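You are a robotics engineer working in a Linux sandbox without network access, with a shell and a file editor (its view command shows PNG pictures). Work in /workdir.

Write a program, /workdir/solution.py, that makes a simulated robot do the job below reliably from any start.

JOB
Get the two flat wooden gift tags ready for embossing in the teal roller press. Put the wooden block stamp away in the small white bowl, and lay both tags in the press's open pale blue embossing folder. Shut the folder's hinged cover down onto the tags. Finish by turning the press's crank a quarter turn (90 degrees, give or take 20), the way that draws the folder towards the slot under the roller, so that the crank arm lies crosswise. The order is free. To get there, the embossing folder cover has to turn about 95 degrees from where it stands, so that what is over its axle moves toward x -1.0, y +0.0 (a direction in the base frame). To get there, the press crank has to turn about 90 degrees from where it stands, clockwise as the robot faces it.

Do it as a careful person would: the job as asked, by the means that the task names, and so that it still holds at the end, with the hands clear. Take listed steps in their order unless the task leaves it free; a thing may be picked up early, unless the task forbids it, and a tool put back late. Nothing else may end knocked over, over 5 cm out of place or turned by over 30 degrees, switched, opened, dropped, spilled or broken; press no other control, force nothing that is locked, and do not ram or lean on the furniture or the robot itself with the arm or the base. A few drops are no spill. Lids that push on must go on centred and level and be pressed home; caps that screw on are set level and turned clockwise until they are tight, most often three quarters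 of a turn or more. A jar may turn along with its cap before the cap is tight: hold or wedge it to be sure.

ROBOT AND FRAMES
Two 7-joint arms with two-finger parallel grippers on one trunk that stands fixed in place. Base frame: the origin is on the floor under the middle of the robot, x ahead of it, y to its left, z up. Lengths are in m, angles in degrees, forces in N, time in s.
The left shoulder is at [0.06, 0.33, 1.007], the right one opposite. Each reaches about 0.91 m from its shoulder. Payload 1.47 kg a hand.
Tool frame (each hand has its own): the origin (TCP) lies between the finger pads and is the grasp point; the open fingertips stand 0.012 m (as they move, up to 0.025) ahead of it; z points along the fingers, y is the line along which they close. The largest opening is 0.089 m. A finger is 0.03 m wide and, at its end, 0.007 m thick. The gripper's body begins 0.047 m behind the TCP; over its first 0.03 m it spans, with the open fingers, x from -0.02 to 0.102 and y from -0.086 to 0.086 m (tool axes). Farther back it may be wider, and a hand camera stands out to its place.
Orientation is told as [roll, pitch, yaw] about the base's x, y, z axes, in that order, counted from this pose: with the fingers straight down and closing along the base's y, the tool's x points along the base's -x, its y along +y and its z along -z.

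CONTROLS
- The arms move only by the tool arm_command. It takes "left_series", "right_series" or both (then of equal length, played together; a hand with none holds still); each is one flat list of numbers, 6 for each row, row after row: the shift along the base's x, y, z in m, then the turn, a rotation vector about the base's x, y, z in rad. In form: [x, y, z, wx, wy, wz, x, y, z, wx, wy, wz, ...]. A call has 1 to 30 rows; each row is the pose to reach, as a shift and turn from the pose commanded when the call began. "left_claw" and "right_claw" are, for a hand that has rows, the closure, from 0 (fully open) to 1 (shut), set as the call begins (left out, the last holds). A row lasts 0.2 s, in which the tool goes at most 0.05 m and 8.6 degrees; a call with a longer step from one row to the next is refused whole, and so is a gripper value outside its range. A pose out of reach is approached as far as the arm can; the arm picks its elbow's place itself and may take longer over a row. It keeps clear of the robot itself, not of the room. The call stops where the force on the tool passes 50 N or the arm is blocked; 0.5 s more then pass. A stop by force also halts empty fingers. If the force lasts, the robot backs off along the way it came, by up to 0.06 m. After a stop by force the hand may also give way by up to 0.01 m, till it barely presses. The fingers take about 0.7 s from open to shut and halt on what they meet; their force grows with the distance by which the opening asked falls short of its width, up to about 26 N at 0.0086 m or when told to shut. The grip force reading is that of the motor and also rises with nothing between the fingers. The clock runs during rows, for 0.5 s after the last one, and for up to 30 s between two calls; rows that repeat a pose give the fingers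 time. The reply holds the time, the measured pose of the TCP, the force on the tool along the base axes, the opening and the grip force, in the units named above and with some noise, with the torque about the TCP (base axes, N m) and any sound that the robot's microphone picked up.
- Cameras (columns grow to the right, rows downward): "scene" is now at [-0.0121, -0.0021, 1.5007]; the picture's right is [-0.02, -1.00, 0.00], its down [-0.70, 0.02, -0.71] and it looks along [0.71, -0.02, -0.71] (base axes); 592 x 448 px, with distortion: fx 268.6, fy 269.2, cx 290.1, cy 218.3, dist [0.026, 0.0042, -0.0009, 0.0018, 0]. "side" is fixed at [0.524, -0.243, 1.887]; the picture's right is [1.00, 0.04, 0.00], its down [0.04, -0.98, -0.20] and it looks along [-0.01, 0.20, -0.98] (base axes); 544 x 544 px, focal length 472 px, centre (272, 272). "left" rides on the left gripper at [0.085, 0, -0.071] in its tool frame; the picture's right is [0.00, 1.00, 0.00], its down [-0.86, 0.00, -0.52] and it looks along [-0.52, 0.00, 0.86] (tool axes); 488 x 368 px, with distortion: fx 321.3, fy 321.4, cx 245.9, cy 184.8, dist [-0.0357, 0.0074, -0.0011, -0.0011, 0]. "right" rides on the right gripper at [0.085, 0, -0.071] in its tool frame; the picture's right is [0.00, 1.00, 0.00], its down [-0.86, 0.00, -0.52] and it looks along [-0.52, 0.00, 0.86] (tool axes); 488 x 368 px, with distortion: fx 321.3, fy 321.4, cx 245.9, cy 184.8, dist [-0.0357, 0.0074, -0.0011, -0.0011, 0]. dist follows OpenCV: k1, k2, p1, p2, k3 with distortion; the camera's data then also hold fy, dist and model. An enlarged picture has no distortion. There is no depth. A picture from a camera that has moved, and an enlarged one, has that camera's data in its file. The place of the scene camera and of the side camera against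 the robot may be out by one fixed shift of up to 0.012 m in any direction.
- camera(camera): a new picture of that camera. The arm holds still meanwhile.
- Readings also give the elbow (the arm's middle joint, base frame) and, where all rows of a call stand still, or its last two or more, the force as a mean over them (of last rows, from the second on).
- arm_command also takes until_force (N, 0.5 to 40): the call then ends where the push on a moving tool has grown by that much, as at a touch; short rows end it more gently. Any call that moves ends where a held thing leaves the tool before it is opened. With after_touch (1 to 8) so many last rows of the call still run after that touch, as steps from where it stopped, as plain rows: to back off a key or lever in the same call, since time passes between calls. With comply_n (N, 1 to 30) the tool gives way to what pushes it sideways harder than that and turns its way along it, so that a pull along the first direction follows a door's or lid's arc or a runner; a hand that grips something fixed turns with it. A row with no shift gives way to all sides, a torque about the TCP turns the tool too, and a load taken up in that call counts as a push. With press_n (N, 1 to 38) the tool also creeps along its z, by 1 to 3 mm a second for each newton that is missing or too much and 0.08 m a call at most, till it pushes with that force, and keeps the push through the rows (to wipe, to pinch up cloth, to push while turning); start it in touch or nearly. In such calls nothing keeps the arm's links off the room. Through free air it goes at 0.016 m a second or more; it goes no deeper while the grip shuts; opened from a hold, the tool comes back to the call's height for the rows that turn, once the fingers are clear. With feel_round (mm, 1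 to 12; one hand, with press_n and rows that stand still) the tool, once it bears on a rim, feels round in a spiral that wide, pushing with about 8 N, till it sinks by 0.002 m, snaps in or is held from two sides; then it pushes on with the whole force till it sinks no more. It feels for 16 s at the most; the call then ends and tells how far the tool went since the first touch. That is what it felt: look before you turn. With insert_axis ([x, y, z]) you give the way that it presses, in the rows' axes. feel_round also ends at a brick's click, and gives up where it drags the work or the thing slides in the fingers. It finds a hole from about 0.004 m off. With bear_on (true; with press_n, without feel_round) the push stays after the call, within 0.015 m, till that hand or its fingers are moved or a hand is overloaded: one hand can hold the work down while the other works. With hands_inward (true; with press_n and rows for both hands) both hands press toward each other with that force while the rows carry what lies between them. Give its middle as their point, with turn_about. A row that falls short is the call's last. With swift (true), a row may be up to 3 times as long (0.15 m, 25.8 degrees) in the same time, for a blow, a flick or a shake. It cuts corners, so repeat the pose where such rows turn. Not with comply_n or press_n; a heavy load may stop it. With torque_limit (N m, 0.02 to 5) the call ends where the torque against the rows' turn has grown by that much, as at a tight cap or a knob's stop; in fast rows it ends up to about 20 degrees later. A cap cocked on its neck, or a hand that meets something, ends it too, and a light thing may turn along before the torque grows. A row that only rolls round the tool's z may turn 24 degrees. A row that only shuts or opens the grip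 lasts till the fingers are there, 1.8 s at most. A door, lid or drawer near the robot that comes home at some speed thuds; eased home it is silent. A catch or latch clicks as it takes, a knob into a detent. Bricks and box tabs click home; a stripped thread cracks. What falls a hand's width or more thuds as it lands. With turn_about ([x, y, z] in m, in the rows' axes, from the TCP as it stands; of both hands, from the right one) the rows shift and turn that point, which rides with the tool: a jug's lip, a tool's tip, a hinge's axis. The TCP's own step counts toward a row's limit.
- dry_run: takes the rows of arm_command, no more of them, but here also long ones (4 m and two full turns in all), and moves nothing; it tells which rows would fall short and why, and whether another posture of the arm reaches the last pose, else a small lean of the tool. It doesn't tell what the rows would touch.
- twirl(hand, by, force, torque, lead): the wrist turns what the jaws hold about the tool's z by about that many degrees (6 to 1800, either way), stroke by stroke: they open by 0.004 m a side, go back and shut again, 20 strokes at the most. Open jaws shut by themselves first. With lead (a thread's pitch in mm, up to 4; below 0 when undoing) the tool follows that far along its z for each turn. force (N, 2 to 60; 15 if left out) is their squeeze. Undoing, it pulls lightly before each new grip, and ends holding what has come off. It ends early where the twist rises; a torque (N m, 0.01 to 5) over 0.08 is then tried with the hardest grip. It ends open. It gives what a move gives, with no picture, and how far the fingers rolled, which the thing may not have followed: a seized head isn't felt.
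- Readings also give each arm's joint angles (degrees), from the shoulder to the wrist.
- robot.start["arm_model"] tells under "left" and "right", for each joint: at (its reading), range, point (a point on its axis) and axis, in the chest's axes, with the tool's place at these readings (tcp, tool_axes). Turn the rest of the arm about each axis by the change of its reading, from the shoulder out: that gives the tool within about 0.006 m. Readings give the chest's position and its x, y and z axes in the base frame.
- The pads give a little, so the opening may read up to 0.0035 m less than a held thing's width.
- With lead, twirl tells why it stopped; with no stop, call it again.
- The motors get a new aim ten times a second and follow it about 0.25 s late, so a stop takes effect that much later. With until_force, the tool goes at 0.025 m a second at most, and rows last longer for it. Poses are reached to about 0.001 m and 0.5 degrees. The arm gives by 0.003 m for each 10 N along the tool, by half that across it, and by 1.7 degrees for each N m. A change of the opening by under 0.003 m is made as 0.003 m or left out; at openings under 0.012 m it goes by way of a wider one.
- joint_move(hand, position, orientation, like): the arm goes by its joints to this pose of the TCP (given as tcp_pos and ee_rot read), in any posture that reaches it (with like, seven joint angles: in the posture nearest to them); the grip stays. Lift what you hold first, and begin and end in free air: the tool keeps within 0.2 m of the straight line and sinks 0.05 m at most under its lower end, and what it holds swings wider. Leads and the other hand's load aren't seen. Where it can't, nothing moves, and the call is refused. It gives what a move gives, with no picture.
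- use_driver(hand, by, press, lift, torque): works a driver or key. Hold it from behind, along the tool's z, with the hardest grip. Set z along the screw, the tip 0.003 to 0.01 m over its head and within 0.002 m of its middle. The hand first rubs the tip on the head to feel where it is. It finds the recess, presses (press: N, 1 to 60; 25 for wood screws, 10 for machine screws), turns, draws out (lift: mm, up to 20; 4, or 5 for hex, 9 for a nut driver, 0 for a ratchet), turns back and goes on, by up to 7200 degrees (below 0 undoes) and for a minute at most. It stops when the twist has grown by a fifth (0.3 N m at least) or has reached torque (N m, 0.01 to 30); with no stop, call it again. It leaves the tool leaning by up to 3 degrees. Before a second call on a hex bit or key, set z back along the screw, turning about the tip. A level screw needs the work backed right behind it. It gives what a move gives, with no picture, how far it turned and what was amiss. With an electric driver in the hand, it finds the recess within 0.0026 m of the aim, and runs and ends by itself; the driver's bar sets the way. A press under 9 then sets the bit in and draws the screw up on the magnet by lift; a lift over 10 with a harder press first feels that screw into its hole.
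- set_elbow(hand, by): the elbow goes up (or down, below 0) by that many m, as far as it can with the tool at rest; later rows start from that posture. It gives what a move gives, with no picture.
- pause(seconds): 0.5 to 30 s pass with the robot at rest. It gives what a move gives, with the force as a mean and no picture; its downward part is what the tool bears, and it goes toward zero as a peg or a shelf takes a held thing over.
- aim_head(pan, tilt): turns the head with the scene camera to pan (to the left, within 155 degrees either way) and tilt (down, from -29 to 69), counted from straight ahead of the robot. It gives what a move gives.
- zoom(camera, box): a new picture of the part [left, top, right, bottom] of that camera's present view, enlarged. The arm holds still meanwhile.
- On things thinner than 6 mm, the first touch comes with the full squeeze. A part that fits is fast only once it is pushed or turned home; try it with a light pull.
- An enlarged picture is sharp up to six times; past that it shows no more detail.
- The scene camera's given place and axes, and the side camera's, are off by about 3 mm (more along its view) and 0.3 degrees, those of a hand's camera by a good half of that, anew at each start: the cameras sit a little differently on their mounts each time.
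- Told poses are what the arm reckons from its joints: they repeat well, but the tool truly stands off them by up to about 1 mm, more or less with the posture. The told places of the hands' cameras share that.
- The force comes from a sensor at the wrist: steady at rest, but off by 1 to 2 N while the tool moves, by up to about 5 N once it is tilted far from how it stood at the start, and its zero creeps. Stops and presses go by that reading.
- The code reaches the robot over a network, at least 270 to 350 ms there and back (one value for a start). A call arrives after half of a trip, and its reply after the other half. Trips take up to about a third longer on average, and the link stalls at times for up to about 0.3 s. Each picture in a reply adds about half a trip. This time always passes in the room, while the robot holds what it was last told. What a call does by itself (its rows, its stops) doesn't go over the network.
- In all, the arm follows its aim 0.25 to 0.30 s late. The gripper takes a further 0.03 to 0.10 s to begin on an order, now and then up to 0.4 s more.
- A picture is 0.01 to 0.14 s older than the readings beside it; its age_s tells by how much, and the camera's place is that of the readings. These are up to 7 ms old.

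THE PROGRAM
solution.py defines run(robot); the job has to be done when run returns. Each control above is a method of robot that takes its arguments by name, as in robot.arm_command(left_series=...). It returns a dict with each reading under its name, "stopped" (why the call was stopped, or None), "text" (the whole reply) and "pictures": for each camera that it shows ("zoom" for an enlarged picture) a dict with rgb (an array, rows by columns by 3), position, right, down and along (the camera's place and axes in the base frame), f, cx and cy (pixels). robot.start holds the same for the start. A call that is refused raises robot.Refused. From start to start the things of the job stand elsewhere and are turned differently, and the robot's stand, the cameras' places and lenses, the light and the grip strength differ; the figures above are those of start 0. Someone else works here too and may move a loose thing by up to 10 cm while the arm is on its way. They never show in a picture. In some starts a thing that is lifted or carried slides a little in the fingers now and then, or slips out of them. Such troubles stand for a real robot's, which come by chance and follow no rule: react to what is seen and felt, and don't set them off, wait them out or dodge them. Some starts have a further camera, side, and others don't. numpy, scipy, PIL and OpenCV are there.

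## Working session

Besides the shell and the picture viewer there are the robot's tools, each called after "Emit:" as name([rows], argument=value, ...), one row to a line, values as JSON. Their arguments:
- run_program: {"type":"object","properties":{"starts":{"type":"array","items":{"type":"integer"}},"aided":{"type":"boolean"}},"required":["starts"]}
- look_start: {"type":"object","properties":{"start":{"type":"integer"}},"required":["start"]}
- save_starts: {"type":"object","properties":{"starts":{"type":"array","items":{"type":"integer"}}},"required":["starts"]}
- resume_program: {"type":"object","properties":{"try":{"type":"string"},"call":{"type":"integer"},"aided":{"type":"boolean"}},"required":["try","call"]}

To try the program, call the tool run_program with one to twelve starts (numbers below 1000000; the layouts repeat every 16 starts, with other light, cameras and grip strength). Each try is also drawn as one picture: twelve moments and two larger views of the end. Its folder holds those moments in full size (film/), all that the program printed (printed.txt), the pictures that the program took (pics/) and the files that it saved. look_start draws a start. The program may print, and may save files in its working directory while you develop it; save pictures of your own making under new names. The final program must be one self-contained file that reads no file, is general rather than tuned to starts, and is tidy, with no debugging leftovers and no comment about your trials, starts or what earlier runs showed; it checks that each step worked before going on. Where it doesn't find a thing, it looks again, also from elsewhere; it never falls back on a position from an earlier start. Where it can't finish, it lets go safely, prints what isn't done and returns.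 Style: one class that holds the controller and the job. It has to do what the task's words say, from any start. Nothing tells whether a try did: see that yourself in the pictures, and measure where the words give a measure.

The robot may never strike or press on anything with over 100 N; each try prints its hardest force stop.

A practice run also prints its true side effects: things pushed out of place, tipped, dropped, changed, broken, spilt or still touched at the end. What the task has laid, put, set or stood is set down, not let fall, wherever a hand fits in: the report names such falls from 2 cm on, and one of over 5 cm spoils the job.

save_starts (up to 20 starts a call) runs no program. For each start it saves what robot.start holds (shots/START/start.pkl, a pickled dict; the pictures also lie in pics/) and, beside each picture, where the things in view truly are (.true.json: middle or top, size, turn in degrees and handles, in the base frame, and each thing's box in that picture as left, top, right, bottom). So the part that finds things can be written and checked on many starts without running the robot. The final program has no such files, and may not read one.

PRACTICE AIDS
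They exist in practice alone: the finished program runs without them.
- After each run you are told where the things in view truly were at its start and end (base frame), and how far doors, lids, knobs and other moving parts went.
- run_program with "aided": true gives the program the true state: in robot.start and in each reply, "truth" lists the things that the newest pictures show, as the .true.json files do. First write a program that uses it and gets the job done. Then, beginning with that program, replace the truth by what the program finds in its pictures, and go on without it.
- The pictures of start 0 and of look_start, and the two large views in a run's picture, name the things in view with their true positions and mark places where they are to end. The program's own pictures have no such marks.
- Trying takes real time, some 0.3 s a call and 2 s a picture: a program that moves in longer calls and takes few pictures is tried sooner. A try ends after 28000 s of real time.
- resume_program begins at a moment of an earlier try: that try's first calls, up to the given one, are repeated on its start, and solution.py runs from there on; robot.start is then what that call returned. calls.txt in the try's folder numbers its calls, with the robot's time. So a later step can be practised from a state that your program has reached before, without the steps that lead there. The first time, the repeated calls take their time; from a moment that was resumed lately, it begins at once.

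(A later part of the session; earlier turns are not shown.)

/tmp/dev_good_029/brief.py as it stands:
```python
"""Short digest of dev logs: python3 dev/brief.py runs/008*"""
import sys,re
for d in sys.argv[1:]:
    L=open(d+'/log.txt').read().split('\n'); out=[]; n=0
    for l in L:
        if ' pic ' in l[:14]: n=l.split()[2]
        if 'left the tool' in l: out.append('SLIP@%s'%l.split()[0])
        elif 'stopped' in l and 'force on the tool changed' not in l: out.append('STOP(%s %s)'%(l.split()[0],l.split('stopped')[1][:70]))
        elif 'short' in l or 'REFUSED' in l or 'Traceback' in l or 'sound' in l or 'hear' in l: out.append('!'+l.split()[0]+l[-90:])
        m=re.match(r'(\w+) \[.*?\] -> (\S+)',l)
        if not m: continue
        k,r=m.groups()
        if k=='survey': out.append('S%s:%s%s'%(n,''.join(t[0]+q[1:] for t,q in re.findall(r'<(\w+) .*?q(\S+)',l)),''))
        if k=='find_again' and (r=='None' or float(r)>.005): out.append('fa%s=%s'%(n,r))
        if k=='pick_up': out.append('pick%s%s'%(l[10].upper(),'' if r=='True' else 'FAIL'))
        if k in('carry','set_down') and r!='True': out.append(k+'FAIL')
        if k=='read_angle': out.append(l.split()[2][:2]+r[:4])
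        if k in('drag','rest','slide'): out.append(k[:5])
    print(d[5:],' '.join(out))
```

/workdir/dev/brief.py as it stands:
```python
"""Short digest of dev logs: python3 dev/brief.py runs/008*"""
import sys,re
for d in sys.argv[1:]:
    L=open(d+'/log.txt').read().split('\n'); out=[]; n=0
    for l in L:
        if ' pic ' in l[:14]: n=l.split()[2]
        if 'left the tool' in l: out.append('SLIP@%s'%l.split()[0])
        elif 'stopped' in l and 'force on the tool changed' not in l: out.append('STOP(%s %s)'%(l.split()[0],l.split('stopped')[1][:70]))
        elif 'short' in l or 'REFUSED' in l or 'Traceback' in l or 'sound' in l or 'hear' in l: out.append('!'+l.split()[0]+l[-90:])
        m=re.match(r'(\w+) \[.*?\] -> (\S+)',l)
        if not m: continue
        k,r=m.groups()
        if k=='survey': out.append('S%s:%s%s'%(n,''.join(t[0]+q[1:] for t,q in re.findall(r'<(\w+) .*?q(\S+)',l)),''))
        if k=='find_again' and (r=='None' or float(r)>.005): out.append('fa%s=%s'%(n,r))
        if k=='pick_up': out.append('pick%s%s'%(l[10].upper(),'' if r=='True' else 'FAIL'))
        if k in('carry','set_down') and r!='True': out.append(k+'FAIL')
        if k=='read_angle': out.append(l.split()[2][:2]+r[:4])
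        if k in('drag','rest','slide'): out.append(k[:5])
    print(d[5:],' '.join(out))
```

Emit:
run_program(starts=[127,128,129,130,131,132,133,134,135,136,137,138])

```text
start 127: the program ran to its end; ended at 248 s after 119 calls; force stops 0; side effects: none; picture: runs/032_start127/film.png
truly, at the start (base frame, m): wood block stamp middle [0.598, 0.035, 0.819], turned -90.0 degrees; bead dish middle [0.517, -0.46, 0.776], turned 59.0 degrees; plywood gift tag middle [0.614, -0.131, 0.761], turned -74.0 degrees; embossing folder top [0.608, 0.035, 0.806], turned -90.0 degrees; plywood gift tag middle [0.577, -0.249, 0.761], turned -167.0 degrees; embossing folder cover middle [0.68, 0.035, 0.876], turned to 95.0 degrees (shut 0.0, open 99.0); press crank middle [0.484, 0.15, 0.863], turned to 0.0 degrees (shut 0.0, open 360.0); press roller middle [0.61, 0.15, 0.831], turned to 0.0 degrees (shut 0.0, open 360.0); embossing press middle [0.61, 0.15, 0.819], turned -90.0 degrees; press bed middle [0.61, 0.035, 0.8], slid to 0.0 (shut 0.0, open 0.23)
truly, at the end (base frame, m): wood block stamp middle [0.517, -0.459, 0.777], turned -90.0 degrees; bead dish middle [0.517, -0.46, 0.776], turned 59.0 degrees; plywood gift tag middle [0.6, 0.072, 0.808], turned 0.0 degrees; embossing folder top [0.608, 0.049, 0.806], turned -90.0 degrees; plywood gift tag middle [0.599, 0.002, 0.807], turned 0.0 degrees; embossing folder cover middle [0.607, 0.049, 0.812], turned to 3.3 degrees (shut 0.0, open 99.0); press crank middle [0.484, 0.118, 0.831], turned to 89.4 degrees (shut 0.0, open 360.0); press roller middle [0.61, 0.15, 0.831], turned to 40.9 degrees (shut 0.0, open 360.0); embossing press middle [0.61, 0.15, 0.819], turned -90.0 degrees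; press bed middle [0.61, 0.049, 0.8], slid to 0.0143 (shut 0.0, open 0.23); silicone mat middle [0.817, -0.434, 0.761], its own corners [[0.724, -0.384, 0.761], [0.767, -0.527, 0.761], [0.91, -0.483, 0.761], [0.866, -0.34, 0.761]], 100% lying open; crinkled foil piece middle [0.833, -0.386, 0.762], its own corners [[0.773, -0.331, 0.76], [0.8, -0.443, 0.764], [0.894, -0.439, 0.764], [0.866, -0.315, 0.761]], 100% lying open; white backing paper middle [0.845, -0.392, 0.763], its own corners [[0.784, -0.33, 0.761], [0.83, -0.422, 0.778], [0.905, -0.457, 0.767], [0.872, -0.31, 0.761]], 95% lying open; printed backing paper middle [0.815, -0.498, 0.764], its own corners [[0.768, -0.489, 0.77], [0.769, -0.558, 0.761], [0.863, -0.556, 0.76], [0.862, -0.488, 0.77]], 77% lying open; grid paper sheet middle [0.85, -0.398, 0.76], its own corners [[0.71, -0.182, 0.76], [0.71, -0.614, 0.76], [0.99, -0.614, 0.76], [0.99, -0.182, 0.76]], 100% lying open
truly, parts that move: embossing folder cover turns from 0 (shut) to 99 (open) degrees: 95 at the start, 3.3 to 95.1 on the way, 3.3 at the end; press crank turns from 0 (shut) to 360 (open) degrees: 0 at the start, 0 to 89.4 on the way, 89.4 at the end; press roller turns from 0 (shut) to 360 (open) degrees: 0 at the start, 0 to 40.9 on the way, 40.9 at the end; press bed slides from 0 (shut) to 230 (open) mm: 0 at the start, 0 to 14.3 on the way, 14.3 at the end; punch plunger slides from 0 (shut) to 16 (open) mm: -0 at the start, -0 to -0 on the way, -0 at the end; punch lever turns from -9 (shut) to 2 (open) degrees: -9 at the start, -9 to -9 on the way, -9 at the end
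Done: stamp in the bowl, tags under the cover, crank crosswise.
clock 246.9 pics 34 calls 119

start 128: the program ran to its end; ended at 222 s after 117 calls; force stops 0; side effects: none; picture: runs/032_start128/film.png
truly, at the start (base frame, m): wood block stamp middle [0.598, 0.035, 0.819], turned -90.0 degrees; bead dish middle [0.635, -0.44, 0.776], turned 100.0 degrees; plywood gift tag middle [0.474, -0.276, 0.761], turned 121.0 degrees; embossing folder top [0.608, 0.035, 0.806], turned -90.0 degrees; plywood gift tag middle [0.597, -0.171, 0.761], turned 161.0 degrees; embossing folder cover middle [0.68, 0.035, 0.876], turned to 95.0 degrees (shut 0.0, open 99.0); press crank middle [0.484, 0.15, 0.863], turned to 0.0 degrees (shut 0.0, open 360.0); press roller middle [0.61, 0.15, 0.831], turned to 0.0 degrees (shut 0.0, open 360.0)
truly, at the end (base frame, m): wood block stamp middle [0.636, -0.44, 0.777], turned -90.0 degrees; bead dish middle [0.635, -0.44, 0.776], turned 100.0 degrees; plywood gift tag middle [0.606, 0.0, 0.807], turned 180.0 degrees; embossing folder top [0.608, 0.049, 0.806], turned -90.0 degrees; plywood gift tag middle [0.606, 0.072, 0.807], turned -180.0 degrees; embossing folder cover middle [0.607, 0.049, 0.813], turned to 4.2 degrees (shut 0.0, open 99.0); press crank middle [0.484, 0.118, 0.831], turned to 89.4 degrees (shut 0.0, open 360.0); press roller middle [0.61, 0.15, 0.831], turned to 40.9 degrees (shut 0.0, open 360.0); embossing press middle [0.61, 0.15, 0.819], turned -90.0 degrees; press bed middle [0.61, 0.049, 0.8], slid to 0.0143 (shut 0.0, open 0.23); silicone mat middle [0.817, -0.434, 0.761], its own corners [[0.724, -0.384, 0.761], [0.767, -0.527, 0.761], [0.91, -0.483, 0.761], [0.866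, -0.34, 0.761]], 100% lying open; crinkled foil piece middle [0.833, -0.386, 0.762], its own corners [[0.773, -0.331, 0.76], [0.8, -0.443, 0.764], [0.894, -0.439, 0.764], [0.866, -0.315, 0.761]], 100% lying open; white backing paper middle [0.845, -0.392, 0.763], its own corners [[0.784, -0.33, 0.761], [0.83, -0.422, 0.778], [0.905, -0.457, 0.767], [0.872, -0.31, 0.761]], 95% lying open; printed backing paper middle [0.815, -0.498, 0.764], its own corners [[0.768, -0.489, 0.77], [0.769, -0.558, 0.761], [0.863, -0.556, 0.76], [0.862, -0.488, 0.77]], 77% lying open; grid paper sheet middle [0.85, -0.398, 0.76], its own corners [[0.71, -0.182, 0.76], [0.71, -0.614, 0.76], [0.99, -0.614, 0.76], [0.99, -0.182, 0.76]], 100% lying open
truly, parts that move: embossing folder cover turns from 0 (shut) to 99 (open) degrees: 95 at the start, 4.2 to 95.1 on the way, 4.2 at the end; press crank turns from 0 (shut) to 360 (open) degrees: 0 at the start, 0 to 89.4 on the way, 89.4 at the end; press roller turns from 0 (shut) to 360 (open) degrees: 0 at the start, 0 to 40.9 on the way, 40.9 at the end; press bed slides from 0 (shut) to 230 (open) mm: 0 at the start, 0 to 14.3 on the way, 14.3 at the end; punch lever turns from -9 (shut) to 2 (open) degrees: -9 at the start, -9 to -9 on the way, -9 at the end; punch plunger slides from 0 (shut) to 16 (open) mm: -0 at the start, -0 to -0 on the way, -0 at the end
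Done: stamp in the bowl, tags under the cover, crank crosswise.
clock 221.8 pics 34 calls 117

start 129: the program ran to its end; ended at 257 s after 131 calls; force stops 0; side effects: none; picture: runs/032_start129/film.png
truly, at the start (base frame, m): wood block stamp middle [0.698, -0.015, 0.819], turned -90.0 degrees; bead dish middle [0.636, -0.498, 0.776], turned -31.0 degrees; plywood gift tag middle [0.73, -0.19, 0.761], turned 0.0 degrees; embossing folder top [0.708, -0.015, 0.806], turned -90.0 degrees; plywood gift tag middle [0.604, -0.349, 0.761], turned 83.0 degrees; embossing folder cover middle [0.78, -0.015, 0.876], turned to 95.0 degrees (shut 0.0, open 99.0); press crank middle [0.584, 0.1, 0.863], turned to 0.0 degrees (shut 0.0, open 360.0)
truly, at the end (base frame, m): wood block stamp middle [0.636, -0.497, 0.777], turned -90.0 degrees; bead dish middle [0.636, -0.498, 0.776], turned -31.0 degrees; plywood gift tag middle [0.702, 0.047, 0.807], turned 180.0 degrees; embossing folder top [0.708, 0.0, 0.806], turned -90.0 degrees; plywood gift tag middle [0.698, -0.05, 0.807], turned -180.0 degrees; embossing folder cover middle [0.707, 0.0, 0.813], turned to 3.3 degrees (shut 0.0, open 99.0); press crank middle [0.584, 0.068, 0.829], turned to 92.2 degrees (shut 0.0, open 360.0); press roller middle [0.71, 0.1, 0.831], turned to 42.2 degrees (shut 0.0, open 360.0); embossing press middle [0.71, 0.1, 0.819], turned -90.0 degrees; press bed middle [0.71, 0.0, 0.8], slid to 0.0147 (shut 0.0, open 0.23)
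truly, parts that move: embossing folder cover turns from 0 (shut) to 99 (open) degrees: 95 at the start, 3.3 to 95.2 on the way, 3.3 at the end; press crank turns from 0 (shut) to 360 (open) degrees: 0 at the start, 0 to 92.2 on the way, 92.2 at the end; press roller turns from 0 (shut) to 360 (open) degrees: 0 at the start, 0 to 42.2 on the way, 42.2 at the end; press bed slides from 0 (shut) to 230 (open) mm: 0 at the start, 0 to 14.7 on the way, 14.7 at the end; punch plunger slides from 0 (shut) to 16 (open) mm: -0 at the start, -0 to -0 on the way, -0 at the end; punch lever turns from -9 (shut) to 2 (open) degrees: -9 at the start, -9 to -9 on the way, -9 at the end
Done: stamp in the bowl, tags under the cover, crank crosswise.
clock 256.8 pics 38 calls 131

start 130: the program ran to its end; ended at 992 s after 430 calls; force stops 0; side effects: none; picture: runs/032_start130/film.png
truly, at the start (base frame, m): wood block stamp middle [0.698, -0.015, 0.819], turned -90.0 degrees; bead dish middle [0.678, -0.361, 0.776], turned -6.0 degrees; plywood gift tag middle [0.754, -0.22, 0.761], turned 98.0 degrees; embossing folder top [0.708, -0.015, 0.806], turned -90.0 degrees; plywood gift tag middle [0.677, -0.177, 0.761], turned -110.0 degrees; embossing folder cover middle [0.78, -0.015, 0.876], turned to 95.0 degrees (shut 0.0, open 99.0); press crank middle [0.584, 0.1, 0.863], turned to 0.0 degrees (shut 0.0, open 360.0)
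truly, at the end (base frame, m): wood block stamp middle [0.746, -0.457, 0.773], turned -88.0 degrees; bead dish middle [0.678, -0.361, 0.776], turned -6.0 degrees; plywood gift tag middle [0.754, -0.22, 0.761], turned 98.0 degrees; embossing folder top [0.708, -0.015, 0.806], turned -90.0 degrees; plywood gift tag middle [0.677, -0.177, 0.761], turned -110.0 degrees; embossing folder cover middle [0.78, -0.015, 0.876], turned to 95.1 degrees (shut 0.0, open 99.0); press crank middle [0.584, 0.1, 0.863], turned to 0.0 degrees (shut 0.0, open 360.0); silicone mat middle [0.917, -0.484, 0.761], its own corners [[0.824, -0.434, 0.761], [0.867, -0.577, 0.761], [1.01, -0.533, 0.761], [0.966, -0.39, 0.761]], 100% lying open; printed backing paper middle [0.915, -0.548, 0.764], its own corners [[0.868, -0.539, 0.77], [0.869, -0.608, 0.761], [0.963, -0.606, 0.76], [0.962, -0.538, 0.77]], 77% lying open; crinkled foil piece middle [0.933, -0.436, 0.762], its own corners [[0.873, -0.381, 0.76], [0.9, -0.493, 0.764], [0.994, -0.489, 0.764], [0.966, -0.365, 0.761]], 100% lying open; white backing paper middle [0.945, -0.442, 0.763], its own corners [[0.884, -0.38, 0.761], [0.929, -0.472, 0.778], [1.005, -0.507, 0.767], [0.972, -0.36, 0.761]], 95% lying open; grid paper sheet middle [0.95, -0.448, 0.76], its own corners [[0.81, -0.232, 0.76], [0.81, -0.664, 0.76], [1.09, -0.664, 0.76], [1.09, -0.232, 0.76]], 100% lying open; red and green acetate leaf middle [0.88, -0.617, 0.761], its own corners [[0.855, -0.593, 0.761], [0.856, -0.642, 0.761], [0.907, -0.636, 0.761], [0.911, -0.598, 0.761]], 100% lying open; amber acetate leaf middle [0.895, -0.662, 0.761], its own corners [[0.871, -0.637, 0.761], [0.87, -0.687, 0.76], [0.916, -0.683, 0.76], [0.92, -0.638, 0.761]], 100% lying open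; press roller middle [0.71, 0.1, 0.831], turned to 0.0 degrees (shut 0.0, open 360.0); brush tip cap middle [0.979, -0.627, 0.767], turned -113.0 degrees
truly, parts that move: embossing folder cover turns from 0 (shut) to 99 (open) degrees: 95 at the start, 95 to 95.1 on the way, 95.1 at the end; press crank turns from 0 (shut) to 360 (open) degrees: 0 at the start, 0 to 0 on the way, 0 at the end; press roller turns from 0 (shut) to 360 (open) degrees: 0 at the start, 0 to 0 on the way, 0 at the end; press bed slides from 0 (shut) to 230 (open) mm: 0 at the start, 0 to 0 on the way, 0 at the end; punch plunger slides from 0 (shut) to 16 (open) mm: -0 at the start, -0 to -0 on the way, -0 at the end; punch lever turns from -9 (shut) to 2 (open) degrees: -9 at the start, -9 to -9 on the way, -9 at the end
Stopped, as the stamp and the tags could not all be found and placed. Not done: put the stamp in the bowl and the tags in the folder; shut the cover; turn the crank
clock 992.1 pics 122 calls 430

start 131: the program ran to its end; ended at 307 s after 151 calls; force stops 0; side effects: none; picture: runs/032_start131/film.png
truly, at the start (base frame, m): wood block stamp middle [0.648, 0.085, 0.819], turned -90.0 degrees; bead dish middle [0.552, -0.365, 0.776], turned -154.0 degrees; plywood gift tag middle [0.68, -0.09, 0.761], turned 0.0 degrees; embossing folder top [0.658, 0.085, 0.806], turned -90.0 degrees; plywood gift tag middle [0.587, -0.071, 0.761], turned -65.0 degrees; embossing folder cover middle [0.73, 0.085, 0.876], turned to 95.0 degrees (shut 0.0, open 99.0); press crank middle [0.534, 0.2, 0.863], turned to 0.0 degrees (shut 0.0, open 360.0)
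truly, at the end (base frame, m): wood block stamp middle [0.551, -0.367, 0.777], turned -113.0 degrees; bead dish middle [0.552, -0.365, 0.776], turned -154.0 degrees; plywood gift tag middle [0.649, 0.05, 0.807], turned 180.0 degrees; embossing folder top [0.658, 0.1, 0.806], turned -90.0 degrees; plywood gift tag middle [0.651, 0.12, 0.808], turned 0.0 degrees; embossing folder cover middle [0.657, 0.1, 0.813], turned to 3.4 degrees (shut 0.0, open 99.0); press crank middle [0.534, 0.168, 0.83], turned to 91.0 degrees (shut 0.0, open 360.0); press roller middle [0.66, 0.2, 0.831], turned to 41.6 degrees (shut 0.0, open 360.0); embossing press middle [0.66, 0.2, 0.819], turned -90.0 degrees; press bed middle [0.66, 0.1, 0.8], slid to 0.0145 (shut 0.0, open 0.23)
truly, parts that move: embossing folder cover turns from 0 (shut) to 99 (open) degrees: 95 at the start, 3.4 to 95.1 on the way, 3.4 at the end; press crank turns from 0 (shut) to 360 (open) degrees: 0 at the start, 0 to 91 on the way, 91 at the end; press roller turns from 0 (shut) to 360 (open) degrees: 0 at the start, 0 to 41.6 on the way, 41.6 at the end; press bed slides from 0 (shut) to 230 (open) mm: 0 at the start, 0 to 14.5 on the way, 14.5 at the end; punch plunger slides from 0 (shut) to 16 (open) mm: -0 at the start, -0 to -0 on the way, -0 at the end; punch lever turns from -9 (shut) to 2 (open) degrees: -9 at the start, -9 to -9 on the way, -9 at the end
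Done: stamp in the bowl, tags under the cover, crank crosswise.
clock 306.5 pics 42 calls 151

start 132: the program ran to its end; ended at 235 s after 112 calls; force stops 0; side effects: none; picture: runs/032_start132/film.png
truly, at the start (base frame, m): wood block stamp middle [0.648, -0.015, 0.819], turned -90.0 degrees; bead dish middle [0.591, -0.384, 0.776], turned 151.0 degrees; plywood gift tag middle [0.701, -0.188, 0.761], turned -98.0 degrees; embossing folder top [0.658, -0.015, 0.806], turned -90.0 degrees; plywood gift tag middle [0.538, -0.181, 0.761], turned -163.0 degrees; embossing folder cover middle [0.73, -0.015, 0.876], turned to 95.0 degrees (shut 0.0, open 99.0); press crank middle [0.534, 0.1, 0.863], turned to 0.0 degrees (shut 0.0, open 360.0); press roller middle [0.66, 0.1, 0.831], turned to 0.0 degrees (shut 0.0, open 360.0)
truly, at the end (base frame, m): wood block stamp middle [0.593, -0.384, 0.777], turned -90.0 degrees; bead dish middle [0.591, -0.384, 0.776], turned 151.0 degrees; plywood gift tag middle [0.65, -0.05, 0.807], turned 180.0 degrees; embossing folder top [0.658, 0.0, 0.806], turned -90.0 degrees; plywood gift tag middle [0.651, 0.02, 0.808], turned -1.0 degrees; embossing folder cover middle [0.657, 0.0, 0.813], turned to 3.4 degrees (shut 0.0, open 99.0); press crank middle [0.534, 0.068, 0.83], turned to 92.1 degrees (shut 0.0, open 360.0); press roller middle [0.66, 0.1, 0.831], turned to 42.1 degrees (shut 0.0, open 360.0); embossing press middle [0.66, 0.1, 0.819], turned -90.0 degrees; press bed middle [0.66, 0.0, 0.8], slid to 0.0147 (shut 0.0, open 0.23)
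truly, parts that move: embossing folder cover turns from 0 (shut) to 99 (open) degrees: 95 at the start, 3.4 to 95.1 on the way, 3.4 at the end; press crank turns from 0 (shut) to 360 (open) degrees: 0 at the start, 0 to 92.1 on the way, 92.1 at the end; press roller turns from 0 (shut) to 360 (open) degrees: 0 at the start, 0 to 42.1 on the way, 42.1 at the end; press bed slides from 0 (shut) to 230 (open) mm: 0 at the start, 0 to 14.7 on the way, 14.7 at the end; punch plunger slides from 0 (shut) to 16 (open) mm: -0 at the start, -0 to -0 on the way, -0 at the end; punch lever turns from -9 (shut) to 2 (open) degrees: -9 at the start, -9 to -9 on the way, -9 at the end
Done: stamp in the bowl, tags under the cover, crank crosswise.
clock 234.2 pics 30 calls 112

start 133: the program ran to its end; ended at 315 s after 169 calls; force stops 0; side effects: none; picture: runs/032_start133/film.png
truly, at the start (base frame, m): wood block stamp middle [0.648, 0.035, 0.819], turned -90.0 degrees; bead dish middle [0.622, -0.457, 0.776], turned -34.0 degrees; plywood gift tag middle [0.666, -0.127, 0.761], turned -84.0 degrees; embossing folder top [0.658, 0.035, 0.806], turned -90.0 degrees; plywood gift tag middle [0.576, -0.186, 0.761], turned 98.0 degrees; embossing folder cover middle [0.73, 0.035, 0.876], turned to 95.0 degrees (shut 0.0, open 99.0); press crank middle [0.534, 0.15, 0.863], turned to 0.0 degrees (shut 0.0, open 360.0); press roller middle [0.66, 0.15, 0.831], turned to 0.0 degrees (shut 0.0, open 360.0)
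truly, at the end (base frame, m): wood block stamp middle [0.622, -0.453, 0.778], turned -89.0 degrees; bead dish middle [0.622, -0.457, 0.776], turned -34.0 degrees; plywood gift tag middle [0.651, 0.069, 0.807], turned 0.0 degrees; embossing folder top [0.658, 0.05, 0.806], turned -90.0 degrees; plywood gift tag middle [0.653, 0.001, 0.807], turned -180.0 degrees; embossing folder cover middle [0.657, 0.05, 0.813], turned to 3.6 degrees (shut 0.0, open 99.0); press crank middle [0.534, 0.118, 0.829], turned to 92.9 degrees (shut 0.0, open 360.0); press roller middle [0.66, 0.15, 0.831], turned to 42.5 degrees (shut 0.0, open 360.0); embossing press middle [0.66, 0.15, 0.819], turned -90.0 degrees; press bed middle [0.66, 0.05, 0.8], slid to 0.0148 (shut 0.0, open 0.23)
truly, parts that move: embossing folder cover turns from 0 (shut) to 99 (open) degrees: 95 at the start, 3.5 to 95.1 on the way, 3.6 at the end; press crank turns from 0 (shut) to 360 (open) degrees: 0 at the start, 0 to 92.9 on the way, 92.9 at the end; press roller turns from 0 (shut) to 360 (open) degrees: 0 at the start, 0 to 42.5 on the way, 42.5 at the end; press bed slides from 0 (shut) to 230 (open) mm: 0 at the start, 0 to 14.8 on the way, 14.8 at the end; punch plunger slides from 0 (shut) to 16 (open) mm: -0 at the start, -0 to -0 on the way, -0 at the end; punch lever turns from -9 (shut) to 2 (open) degrees: -9 at the start, -9 to -9 on the way, -9 at the end
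Done: stamp in the bowl, tags under the cover, crank crosswise.
clock 314.6 pics 50 calls 169

start 134: the program ran to its end; ended at 224 s after 111 calls; force stops 0; side effects: none; picture: runs/032_start134/film.png
truly, at the start (base frame, m): wood block stamp middle [0.648, 0.035, 0.819], turned -90.0 degrees; bead dish middle [0.641, -0.341, 0.776], turned 177.0 degrees; plywood gift tag middle [0.698, -0.134, 0.761], turned -119.0 degrees; embossing folder top [0.658, 0.035, 0.806], turned -90.0 degrees; plywood gift tag middle [0.589, -0.194, 0.761], turned 76.0 degrees; embossing folder cover middle [0.73, 0.035, 0.876], turned to 95.0 degrees (shut 0.0, open 99.0); press crank middle [0.534, 0.15, 0.863], turned to 0.0 degrees (shut 0.0, open 360.0)
truly, at the end (base frame, m): wood block stamp middle [0.641, -0.341, 0.777], turned -90.0 degrees; bead dish middle [0.641, -0.341, 0.776], turned 177.0 degrees; plywood gift tag middle [0.651, 0.069, 0.808], turned -1.0 degrees; embossing folder top [0.658, 0.049, 0.806], turned -90.0 degrees; plywood gift tag middle [0.651, -0.001, 0.807], turned -180.0 degrees; embossing folder cover middle [0.657, 0.049, 0.813], turned to 3.5 degrees (shut 0.0, open 99.0); press crank middle [0.534, 0.118, 0.831], turned to 89.0 degrees (shut 0.0, open 360.0); press roller middle [0.66, 0.15, 0.831], turned to 40.7 degrees (shut 0.0, open 360.0); embossing press middle [0.66, 0.15, 0.819], turned -90.0 degrees; press bed middle [0.66, 0.049, 0.8], slid to 0.0142 (shut 0.0, open 0.23)
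truly, parts that move: embossing folder cover turns from 0 (shut) to 99 (open) degrees: 95 at the start, 3.4 to 95.1 on the way, 3.5 at the end; press crank turns from 0 (shut) to 360 (open) degrees: 0 at the start, 0 to 89 on the way, 89 at the end; press roller turns from 0 (shut) to 360 (open) degrees: 0 at the start, 0 to 40.7 on the way, 40.7 at the end; press bed slides from 0 (shut) to 230 (open) mm: 0 at the start, 0 to 14.2 on the way, 14.2 at the end; punch plunger slides from 0 (shut) to 16 (open) mm: -0 at the start, -0 to -0 on the way, -0 at the end; punch lever turns from -9 (shut) to 2 (open) degrees: -9 at the start, -9 to -9 on the way, -9 at the end
Done: stamp in the bowl, tags under the cover, crank crosswise.
clock 223.3 pics 30 calls 111

start 135: the program ran to its end; ended at 218 s after 111 calls; force stops 0; side effects: none; picture: runs/032_start135/film.png
truly, at the start (base frame, m): wood block stamp middle [0.648, -0.015, 0.819], turned -90.0 degrees; bead dish middle [0.606, -0.356, 0.776], turned 151.0 degrees; plywood gift tag middle [0.717, -0.185, 0.761], turned -4.0 degrees; embossing folder top [0.658, -0.015, 0.806], turned -90.0 degrees; plywood gift tag middle [0.559, -0.176, 0.761], turned 88.0 degrees; embossing folder cover middle [0.73, -0.015, 0.876], turned to 95.0 degrees (shut 0.0, open 99.0); press crank middle [0.534, 0.1, 0.863], turned to 0.0 degrees (shut 0.0, open 360.0)
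truly, at the end (base frame, m): wood block stamp middle [0.605, -0.36, 0.778], turned -90.0 degrees; bead dish middle [0.605, -0.357, 0.776], turned 150.0 degrees; plywood gift tag middle [0.655, -0.048, 0.807], turned -179.0 degrees; embossing folder top [0.658, -0.001, 0.806], turned -90.0 degrees; plywood gift tag middle [0.655, 0.022, 0.807], turned -179.0 degrees; embossing folder cover middle [0.657, -0.001, 0.813], turned to 4.0 degrees (shut 0.0, open 99.0); press crank middle [0.534, 0.068, 0.83], turned to 90.8 degrees (shut 0.0, open 360.0); press roller middle [0.66, 0.1, 0.831], turned to 41.6 degrees (shut 0.0, open 360.0); embossing press middle [0.66, 0.1, 0.819], turned -90.0 degrees; press bed middle [0.66, -0.001, 0.8], slid to 0.0145 (shut 0.0, open 0.23)
truly, parts that move: embossing folder cover turns from 0 (shut) to 99 (open) degrees: 95 at the start, 4 to 95.1 on the way, 4 at the end; press crank turns from 0 (shut) to 360 (open) degrees: 0 at the start, 0 to 90.8 on the way, 90.8 at the end; press roller turns from 0 (shut) to 360 (open) degrees: 0 at the start, 0 to 41.6 on the way, 41.6 at the end; press bed slides from 0 (shut) to 230 (open) mm: 0 at the start, 0 to 14.5 on the way, 14.5 at the end; punch plunger slides from 0 (shut) to 16 (open) mm: -0 at the start, -0 to -0 on the way, -0 at the end; punch lever turns from -9 (shut) to 2 (open) degrees: -9 at the start, -9 to -9 on the way, -9 at the end
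Done: stamp in the bowl, tags under the cover, crank crosswise.
clock 217.7 pics 30 calls 111

start 136: the program ran to its end; ended at 240 s after 118 calls; force stops 0; side effects: none; picture: runs/032_start136/film.png
truly, at the start (base frame, m): wood block stamp middle [0.648, -0.015, 0.819], turned -90.0 degrees; bead dish middle [0.597, -0.489, 0.776], turned -95.0 degrees; plywood gift tag middle [0.63, -0.221, 0.761], turned -83.0 degrees; embossing folder top [0.658, -0.015, 0.806], turned -90.0 degrees; plywood gift tag middle [0.546, -0.208, 0.761], turned -129.0 degrees; embossing folder cover middle [0.73, -0.015, 0.876], turned to 95.0 degrees (shut 0.0, open 99.0); press crank middle [0.534, 0.1, 0.863], turned to 0.0 degrees (shut 0.0, open 360.0)
truly, at the end (base frame, m): wood block stamp middle [0.596, -0.492, 0.777], turned -90.0 degrees; bead dish middle [0.597, -0.49, 0.776], turned -94.0 degrees; plywood gift tag middle [0.653, -0.051, 0.808], turned 0.0 degrees; embossing folder top [0.658, -0.001, 0.806], turned -90.0 degrees; plywood gift tag middle [0.651, 0.02, 0.807], turned 0.0 degrees; embossing folder cover middle [0.657, -0.001, 0.813], turned to 3.6 degrees (shut 0.0, open 99.0); press crank middle [0.534, 0.068, 0.83], turned to 90.4 degrees (shut 0.0, open 360.0); press roller middle [0.66, 0.1, 0.831], turned to 41.3 degrees (shut 0.0, open 360.0); embossing press middle [0.66, 0.1, 0.819], turned -90.0 degrees; press bed middle [0.66, -0.001, 0.8], slid to 0.0144 (shut 0.0, open 0.23)
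truly, parts that move: embossing folder cover turns from 0 (shut) to 99 (open) degrees: 95 at the start, 3.6 to 95.1 on the way, 3.6 at the end; press crank turns from 0 (shut) to 360 (open) degrees: 0 at the start, 0 to 90.4 on the way, 90.4 at the end; press roller turns from 0 (shut) to 360 (open) degrees: 0 at the start, 0 to 41.3 on the way, 41.3 at the end; press bed slides from 0 (shut) to 230 (open) mm: 0 at the start, 0 to 14.4 on the way, 14.4 at the end; punch plunger slides from 0 (shut) to 16 (open) mm: -0 at the start, -0 to -0 on the way, -0 at the end; punch lever turns from -9 (shut) to 2 (open) degrees: -9 at the start, -9 to -9 on the way, -9 at the end
Done: stamp in the bowl, tags under the cover, crank crosswise.
clock 239.4 pics 34 calls 118

start 137: the program ran to its end; ended at 231 s after 118 calls; force stops 0; side effects: none; picture: runs/032_start137/film.png
truly, at the start (base frame, m): wood block stamp middle [0.648, 0.035, 0.819], turned -90.0 degrees; bead dish middle [0.655, -0.485, 0.776], turned -70.0 degrees; plywood gift tag middle [0.626, -0.144, 0.761], turned -136.0 degrees; embossing folder top [0.658, 0.035, 0.806], turned -90.0 degrees; plywood gift tag middle [0.577, -0.282, 0.761], turned -106.0 degrees; embossing folder cover middle [0.73, 0.035, 0.876], turned to 95.0 degrees (shut 0.0, open 99.0); press crank middle [0.534, 0.15, 0.863], turned to 0.0 degrees (shut 0.0, open 360.0)
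truly, at the end (base frame, m): wood block stamp middle [0.655, -0.485, 0.777], turned -90.0 degrees; bead dish middle [0.655, -0.485, 0.776], turned -70.0 degrees; plywood gift tag middle [0.652, 0.069, 0.807], turned 0.0 degrees; embossing folder top [0.658, 0.05, 0.806], turned -90.0 degrees; plywood gift tag middle [0.654, -0.003, 0.808], turned 0.0 degrees; embossing folder cover middle [0.657, 0.05, 0.813], turned to 3.8 degrees (shut 0.0, open 99.0); press crank middle [0.534, 0.118, 0.829], turned to 93.9 degrees (shut 0.0, open 360.0); press roller middle [0.66, 0.15, 0.831], turned to 43.0 degrees (shut 0.0, open 360.0); embossing press middle [0.66, 0.15, 0.819], turned -90.0 degrees; press bed middle [0.66, 0.05, 0.8], slid to 0.015 (shut 0.0, open 0.23)
truly, parts that move: embossing folder cover turns from 0 (shut) to 99 (open) degrees: 95 at the start, 3.8 to 95.1 on the way, 3.8 at the end; press crank turns from 0 (shut) to 360 (open) degrees: 0 at the start, 0 to 93.9 on the way, 93.9 at the end; press roller turns from 0 (shut) to 360 (open) degrees: 0 at the start, 0 to 43 on the way, 43 at the end; press bed slides from 0 (shut) to 230 (open) mm: 0 at the start, 0 to 15 on the way, 15 at the end; punch plunger slides from 0 (shut) to 16 (open) mm: -0 at the start, -0 to -0 on the way, -0 at the end; punch lever turns from -9 (shut) to 2 (open) degrees: -9 at the start, -9 to -9 on the way, -9 at the end
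Done: stamp in the bowl, tags under the cover, crank crosswise.
clock 230.7 pics 34 calls 118

start 138: the program ran to its end; ended at 340 s after 171 calls; force stops 0; side effects: none; picture: runs/032_start138/film.png
truly, at the start (base frame, m): wood block stamp middle [0.598, -0.015, 0.819], turned -90.0 degrees; bead dish middle [0.643, -0.498, 0.776], turned -157.0 degrees; plywood gift tag middle [0.525, -0.228, 0.761], turned 57.0 degrees; embossing folder top [0.608, -0.015, 0.806], turned -90.0 degrees; plywood gift tag middle [0.56, -0.333, 0.761], turned 176.0 degrees; embossing folder cover middle [0.68, -0.015, 0.876], turned to 95.0 degrees (shut 0.0, open 99.0); press crank middle [0.484, 0.1, 0.863], turned to 0.0 degrees (shut 0.0, open 360.0); press roller middle [0.61, 0.1, 0.831], turned to 0.0 degrees (shut 0.0, open 360.0); embossing press middle [0.61, 0.1, 0.819], turned -90.0 degrees; press bed middle [0.61, -0.015, 0.8], slid to 0.0 (shut 0.0, open 0.23)
truly, at the end (base frame, m): wood block stamp middle [0.642, -0.497, 0.777], turned -111.0 degrees; bead dish middle [0.643, -0.498, 0.776], turned -157.0 degrees; plywood gift tag middle [0.601, 0.02, 0.807], turned -180.0 degrees; embossing folder top [0.608, -0.001, 0.806], turned -90.0 degrees; plywood gift tag middle [0.601, -0.051, 0.808], turned 0.0 degrees; embossing folder cover middle [0.607, -0.001, 0.813], turned to 3.5 degrees (shut 0.0, open 99.0); press crank middle [0.484, 0.068, 0.83], turned to 91.4 degrees (shut 0.0, open 360.0); press roller middle [0.61, 0.1, 0.831], turned to 41.8 degrees (shut 0.0, open 360.0); embossing press middle [0.61, 0.1, 0.819], turned -90.0 degrees; press bed middle [0.61, -0.001, 0.8], slid to 0.0146 (shut 0.0, open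 0.23); crinkled foil piece middle [0.833, -0.436, 0.762], its own corners [[0.773, -0.381, 0.76], [0.8, -0.493, 0.764], [0.894, -0.489, 0.764], [0.866, -0.365, 0.761]], 100% lying open; silicone mat middle [0.817, -0.484, 0.761], its own corners [[0.724, -0.434, 0.761], [0.767, -0.577, 0.761], [0.91, -0.533, 0.761], [0.866, -0.39, 0.761]], 100% lying open; white backing paper middle [0.845, -0.442, 0.763], its own corners [[0.784, -0.38, 0.761], [0.829, -0.472, 0.778], [0.905, -0.507, 0.767], [0.872, -0.36, 0.761]], 95% lying open
truly, parts that move: embossing folder cover turns from 0 (shut) to 99 (open) degrees: 95 at the start, 3.5 to 95.1 on the way, 3.5 at the end; press crank turns from 0 (shut) to 360 (open) degrees: 0 at the start, 0 to 91.4 on the way, 91.4 at the end; press roller turns from 0 (shut) to 360 (open) degrees: 0 at the start, 0 to 41.8 on the way, 41.8 at the end; press bed slides from 0 (shut) to 230 (open) mm: 0 at the start, 0 to 14.6 on the way, 14.6 at the end; punch plunger slides from 0 (shut) to 16 (open) mm: -0 at the start, -0 to -0 on the way, -0 at the end; punch lever turns from -9 (shut) to 2 (open) degrees: -9 at the start, -9 to -9 on the way, -9 at the end
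Done: stamp in the bowl, tags under the cover, crank crosswise.
clock 338.9 pics 52 calls 171
```

```bash
cd /workdir; python3 dev/brief.py runs/032* | cut -c1-330; sed -n 10,75p runs/032_start130/log.txt | cut -c1-250
```

```text
032_start127 rest S5:s.00t.00t.00 pickS S13:t.00t.00s.00 pickT S20:t.00t.00s.00 pickT S27:t.00t.00s.00 co91.0 rest co3.00 rest rest cr-1.0 cr92.0
032_start128 rest S6:s.00t.00t.00 pickS S13:t.00s.00t.00 pickT S20:t.00s.00t.00 pickT S27:t.00t.00s.00 co91.0 rest co4.00 rest rest cr-1.0 cr92.0
032_start129 rest S5:s.00t.00t.00 pickS S12:t.00t.00s.99 pickT S19:t.00t.00s.96 pickT S26:t.00t.00s.96 drag pickTFAIL S31:t.00t.00s.97 co97.0 rest co5.00 rest rest cr-1.0 !#129 far as the arm can: row 3 (row 3: the arm is stretched; short by 0.013 m and 0.0 degrees) cr92.0
032_start130 rest S5:s.00t.00t.00 fa7=None pickSFAIL S10:t.00t.00s.00 !#25 far as the arm can: row 8 (row 8: the arm is stretched; short by 0.001 m and 6.0 degrees) rest fa12=None pickSFAIL !#32ar as the arm can: row 13 (row 13: the arm is stretched; short by 0.004 m and 6.0 degrees) rest S15:t.00t.00s.00 fa16=0.0075 fa17=None p
032_start131 rest S5:t.00s.99t.00 fa7=0.0667 fa9=None pickSFAIL !#22 far as the arm can: row 6 (row 6: the arm is stretched; short by 0.001 m and 3.0 degrees) rest S12:t.00t.00s.00 pickS S17:t.00s.00t.00 pickS S23:t.00t.00s.93 pickT S29:t.00t.00s.94 pickT S35:t.00t.00s.94 co95.0 rest co4.00 rest rest cr-1.0 cr92.0
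032_start132 rest S5:s.00t.00t.00 pickS S11:t.00t.00s.00 pickT S17:t.00t.00s.00 pickT S23:t.00t.00s.00 co96.0 rest co5.00 rest rest cr-1.0 cr91.0
032_start133 rest S5:s.00t.99t.00 fa6=0.0057 fa7=None pickSFAIL S10:s.00t.99t.00 fa11=0.0052 pickS S17:t.99s.00t.00 pickT SLIP@#57 carryFAIL S23:t.99s.00t.00 pickT S30:t.00t.99s.00 pickT SLIP@#102 carryFAIL S36:t.00t.00s.00 pickT S43:t.00t.00s.00 co95.0 rest co5.00 rest rest cr-1.0 cr93.0
032_start134 rest S5:s.00t.99t.00 pickS S11:t.00t.00s.93 pickT S17:t.00t.99s.96 pickT S23:t.00t.00s.93 co95.0 rest co4.00 rest rest cr0.00 cr90.0
032_start135 rest S5:s.00t.00t.00 pickS S11:t.99t.00s.00 pickT S17:t.00t.00s.00 pickT S23:t.00t.00s.00 co93.0 rest co4.00 rest rest cr-1.0 cr93.0
032_start136 rest S6:s.00t.00t.00 pickS S13:t.00t.00s.00 pickT S20:t.00t.00s.00 pickT S27:t.00t.00s.00 co95.0 rest co4.00 rest rest cr-1.0 cr92.0
032_start137 rest S6:s.00t.00t.00 fa7=0.0056 pickS S13:t.00t.00s.00 pickT S20:t.00t.00s.00 pickT S27:t.99t.00s.94 co97.0 rest co5.00 rest rest cr-1.0 cr93.0
032_start138 rest S6:s.00t.00t.00 fa8=0.0632 fa9=None pickSFAIL S13:t.00s.00t.00 fa14=None pickSFAIL S18:t.00s.00t.00 pickS S24:t.00s.00t.00 pickS S31:t.00t.00s.00 pickT S38:t.00t.00s.00 pickT S45:t.00t.00s.00 co96.0 rest co5.00 rest rest cr-1.0 cr91.0
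    #7 13.4 r n12 [0.636, -0.0035, 0.9705] [-0.2, -16.0, -20.0] F [0.1, 0.1, -0.3] op 0.0888 J [47, 32, -20, 77, -2, 61, -127] 
  #8 pic 4 right
see_bowl [0.672, -0.3074, 0.7931] 0.46
    #9 17.6 r n8 [0.6402, -0.2293, 1.0071] [0.1, 7.9, -35.9] F [0.1, 0.1, -0.1] op 0.0888 J [20, 29, -19, 70, 14, 87, -142] 
  #10 pic 5 right
see_bowl [0.6795, -0.3565, 0.7931] 0.76
survey [] -> None bowl=[0.6795, -0.3565, 0.7931] things=[<stamp [ 0.6973 -0.0124  0.8231] y90 q1.00 h0.019>, <tag [ 0.6794 -0.1758  0.7616] y250 q1.00 h0.003>, <tag [ 0.7562 -0.2185  0.7616] y98 q1.00 h0.003>] cpu2.1
free_slot [] -> None cpu0.0
    #11 22.2 r n10 [0.697, -0.0163, 0.9235] [0.0, 10.2, -90.1] F [0.1, -0.1, 0.0] op 0.0888 J [31, 54, -20, 46, 26, 78, -74] 
    #12 24.1 r n3 [0.697, -0.0167, 0.9231] [0.0, 10.2, -90.1] F [0.1, 0.1, 0.1] op 0.048 J [31, 54, -20, 46, 26, 78, -74] 
  #13 pic 6 right
find_again [<stamp [ 0.7005 -0.0143  0.8231] y90 q1.00 h0.019>] -> 0.0038 cpu0.0
    #14 27.5 r n10 [0.7011, -0.0188, 0.8742] [0.0, 10.3, -90.1] F [0.2, 0.1, 0.3] op 0.048 J [32, 55, -19, 51, 27, 72, -76] 
  #15 pic 7 right
find_again [<stamp [ 0.7005 -0.0143  0.8231] y90 q1.00 h0.019>] -> None cpu0.4
approach [<stamp [ 0.7005 -0.0143  0.8231] y90 q1.00 h0.019>] -> None cpu0.5
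pick_up [<stamp [ 0.7005 -0.0143  0.8231] y90 q1.00 h0.019>] -> False held=None cpu0.5
put_aside [] -> None cpu0.0
  #16 pic 8 left
check_press [] -> None cpu0.0
    #17 32.7 r n15 [0.6356, -0.0037, 0.9709] [0.1, -16.4, -19.9] F [0.0, 0.0, 0.1] op 0.048 J [50, 32, -23, 78, 0, 61, -128] 
    #18 34.6 r n3 [0.6353, -0.0034, 0.9712] [0.1, -16.4, -20.0] F [0.1, 0.1, 0.1] op 0.0888 J [50, 32, -23, 78, 0, 61, -128] 
  #19 pic 9 right
see_bowl [0.6714, -0.3065, 0.7931] 0.43
    #20 38.7 r n8 [0.6404, -0.2286, 1.0062] [0.0, 8.0, -35.9] F [0.0, 0.1, 0.2] op 0.0888 J [24, 30, -24, 70, 17, 88, -143] 
  #21 pic 10 right
see_bowl [0.6791, -0.3564, 0.7931] 0.75
survey [] -> None bowl=[0.6791, -0.3564, 0.7931] things=[<tag [ 0.6793 -0.1757  0.7616] y250 q1.00 h0.003>, <tag [ 0.7561 -0.2184  0.7616] y98 q1.00 h0.003>, <stamp [ 0.7503 -0.0379  0.8231] y91 q1.00 h0.019>] cpu2.2
free_slot [] -> None cpu0.0
    #22 43.5 r n12 [0.7422, -0.0381, 0.9217] [0.1, -24.8, 0.6] F [-0.2, -0.2, 0.2] op 0.0888 J [40, 43, -21, 73, 5, 42, -157] 
    #23 45.2 r n3 [0.7421, -0.038, 0.9216] [0.1, -24.8, 0.5] F [-0.2, -0.2, 0.1] op 0.0679 J [40, 43, -21, 73, 5, 42, -157] 
  #24 pic 11 right
find_again [<stamp [ 0.7505 -0.0387  0.8231] y92 q1.00 h0.019>] -> 0.0016 cpu0.0
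    #25 48.4 r n22 [0.7399, -0.0388, 1.0095] [0.3, -19.6, -23.8] F [0.0, -0.1, 0.2] op 0.0679 J [31, 62, -21, 19, 5, 85, -132]  right hand out of reach, approached as far as the arm can: row 8 (row 8: the arm is stretched; short by 0.001 m and 6.0 de
    #26 49.8 r n2 [0.7067, -0.0383, 1.0602] [0.3, -19.7, -23.8] F [-0.2, 0.1, 0.2] op 0.0679 J [36, 45, -17, 41, -2, 81, -130] 
    #27 51.8 r n0 [0.5596, -0.3609, 1.1001] [0.1, -0.1, -44.9] F [-0.2, -0.4, 0.3] op 0.0679 J [27, 5, -33, 89, 3, 85, -140] 
rest [right] -> None cpu0.0
    #28 57.1 r n22 [0.7458, -0.0376, 0.9197] [0.0, 15.2, -178.4] F [-0.2, -0.2, 0.2] op 0.0679 J [42, 56, -39, 52, 29, 65, 11] 
    #29 60.2 r n10 [0.7456, -0.0393, 0.8714] [-0.2, 14.8, -178.0] F [0.0, -0.7, 0.3] op 0.0679 J [44, 59, -39, 57, 32, 59, 9] 
  #30 pic 12 right
find_again [<stamp [ 0.7505 -0.0387  0.8231] y92 q1.00 h0.019>] -> None cpu0.1
approach [<stamp [ 0.7505 -0.0387  0.8231] y92 q1.00 h0.019>] -> None cpu0.2
pick_up [<stamp [ 0.7505 -0.0387  0.8231] y92 q1.00 h0.019>] -> False held=None cpu0.2
put_aside [] -> None cpu0.0
  #31 pic 13 left
check_press [] -> None cpu0.0
    #32 64.8 r n22 [0.7026, -0.0253, 0.9398] [0.1, 3.2, -116.9] F [-0.1, 0.2, 0.5] op 0.0679 J [29, 64, -24, 23, 23, 91, -42]  right hand out of reach, approached as far as the arm can: row 13 (row 13: the arm is stretched; short by 0.004 m and 6.0 d
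    #33 66.4 r n4 [0.6422, -0.0252, 1.0595] [0.1, 3.0, -117.0] F [0.2, -0.1, -0.2] op 0.0679 J [35, 45, -22, 38, 18, 96, -41] 
    #34 69.4 r n0 [0.5598, -0.3602, 1.1004] [0.1, 0.0, -45.2] F [-0.3, -0.2, 0.4] op 0.0679 J [23, 5, -29, 89, 2, 85, -140] 
rest [right] -> None cpu0.0
    #35 72.8 r n12 [0.6363, -0.0032, 0.9711] [0.0, -16.2, -19.5] F [-0.3, -0.2, 0.2] op 0.0679 J [45, 31, -16, 77, -4, 61, -126] 
    #36 74.4 r n3 [0.6363, -0.0036, 0.9707] [0.0, -16.2, -19.5] F [-0.1, -0.2, 0.2] op 0.0888 J [45, 31, -16, 77, -4, 61, -126] 
  #37 pic 14 right
see_bowl [0.6715, -0.3064, 0.7931] 0.41
    #38 78.7 r n8 [0.6399, -0.2291, 1.0064] [0.0, 8.2, -36.1] F [0.2, -0.3, 0.2] op 0.0888 J [20, 30, -19, 70, 14, 87, -142] 
  #39 pic 15 right
see_bowl [0.6792, -0.3559, 0.7931] 0.76
survey [] -> None bowl=[0.6792, -0.3559, 0.7931] things=[<tag [ 0.6789 -0.1755  0.7616] y250 q1.00 h0.003>, <tag [ 0.7556 -0.2182  0.7616] y98 q1.00 h0.003>, <stamp [ 0.7503 -0.0379  0.8231] y91 q1.00 h0.019>] cpu2.4
free_slot [] -> None cpu0.0
    #40 85.5 r n22 [0.7453, -0.037, 0.9201] [-0.2, 15.0, -179.0] F [0.0, -0.2, 0.2] op 0.0888 J [43, 57, -40, 51, 30, 65, 11] 
    #41 87.2 r n3 [0.7453, -0.0377, 0.9196] [-0.2, 15.0, -179.0] F [0.0, -0.3, 0.0] op 0.0679 J [43, 57, -40, 51, 30, 65, 11] 
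  #42 pic 16 right
find_again [<stamp [ 0.7542 -0.0425  0.8231] y94 q1.00 h0.019>] -> 0.0075 cpu0.3
    #43 90.9 r n10 [0.7433, -0.0433, 0.8711] [0.1, 10.1, -176.2] F [0.1, -0.3, 0.1] op 0.0679 J [39, 62, -37, 47, 31, 68, 9] 
  #44 pic 17 right
find_again [<stamp [ 0.7542 -0.0425  0.8231] y94 q1.00 h0.019>] -> None cpu0.1
```

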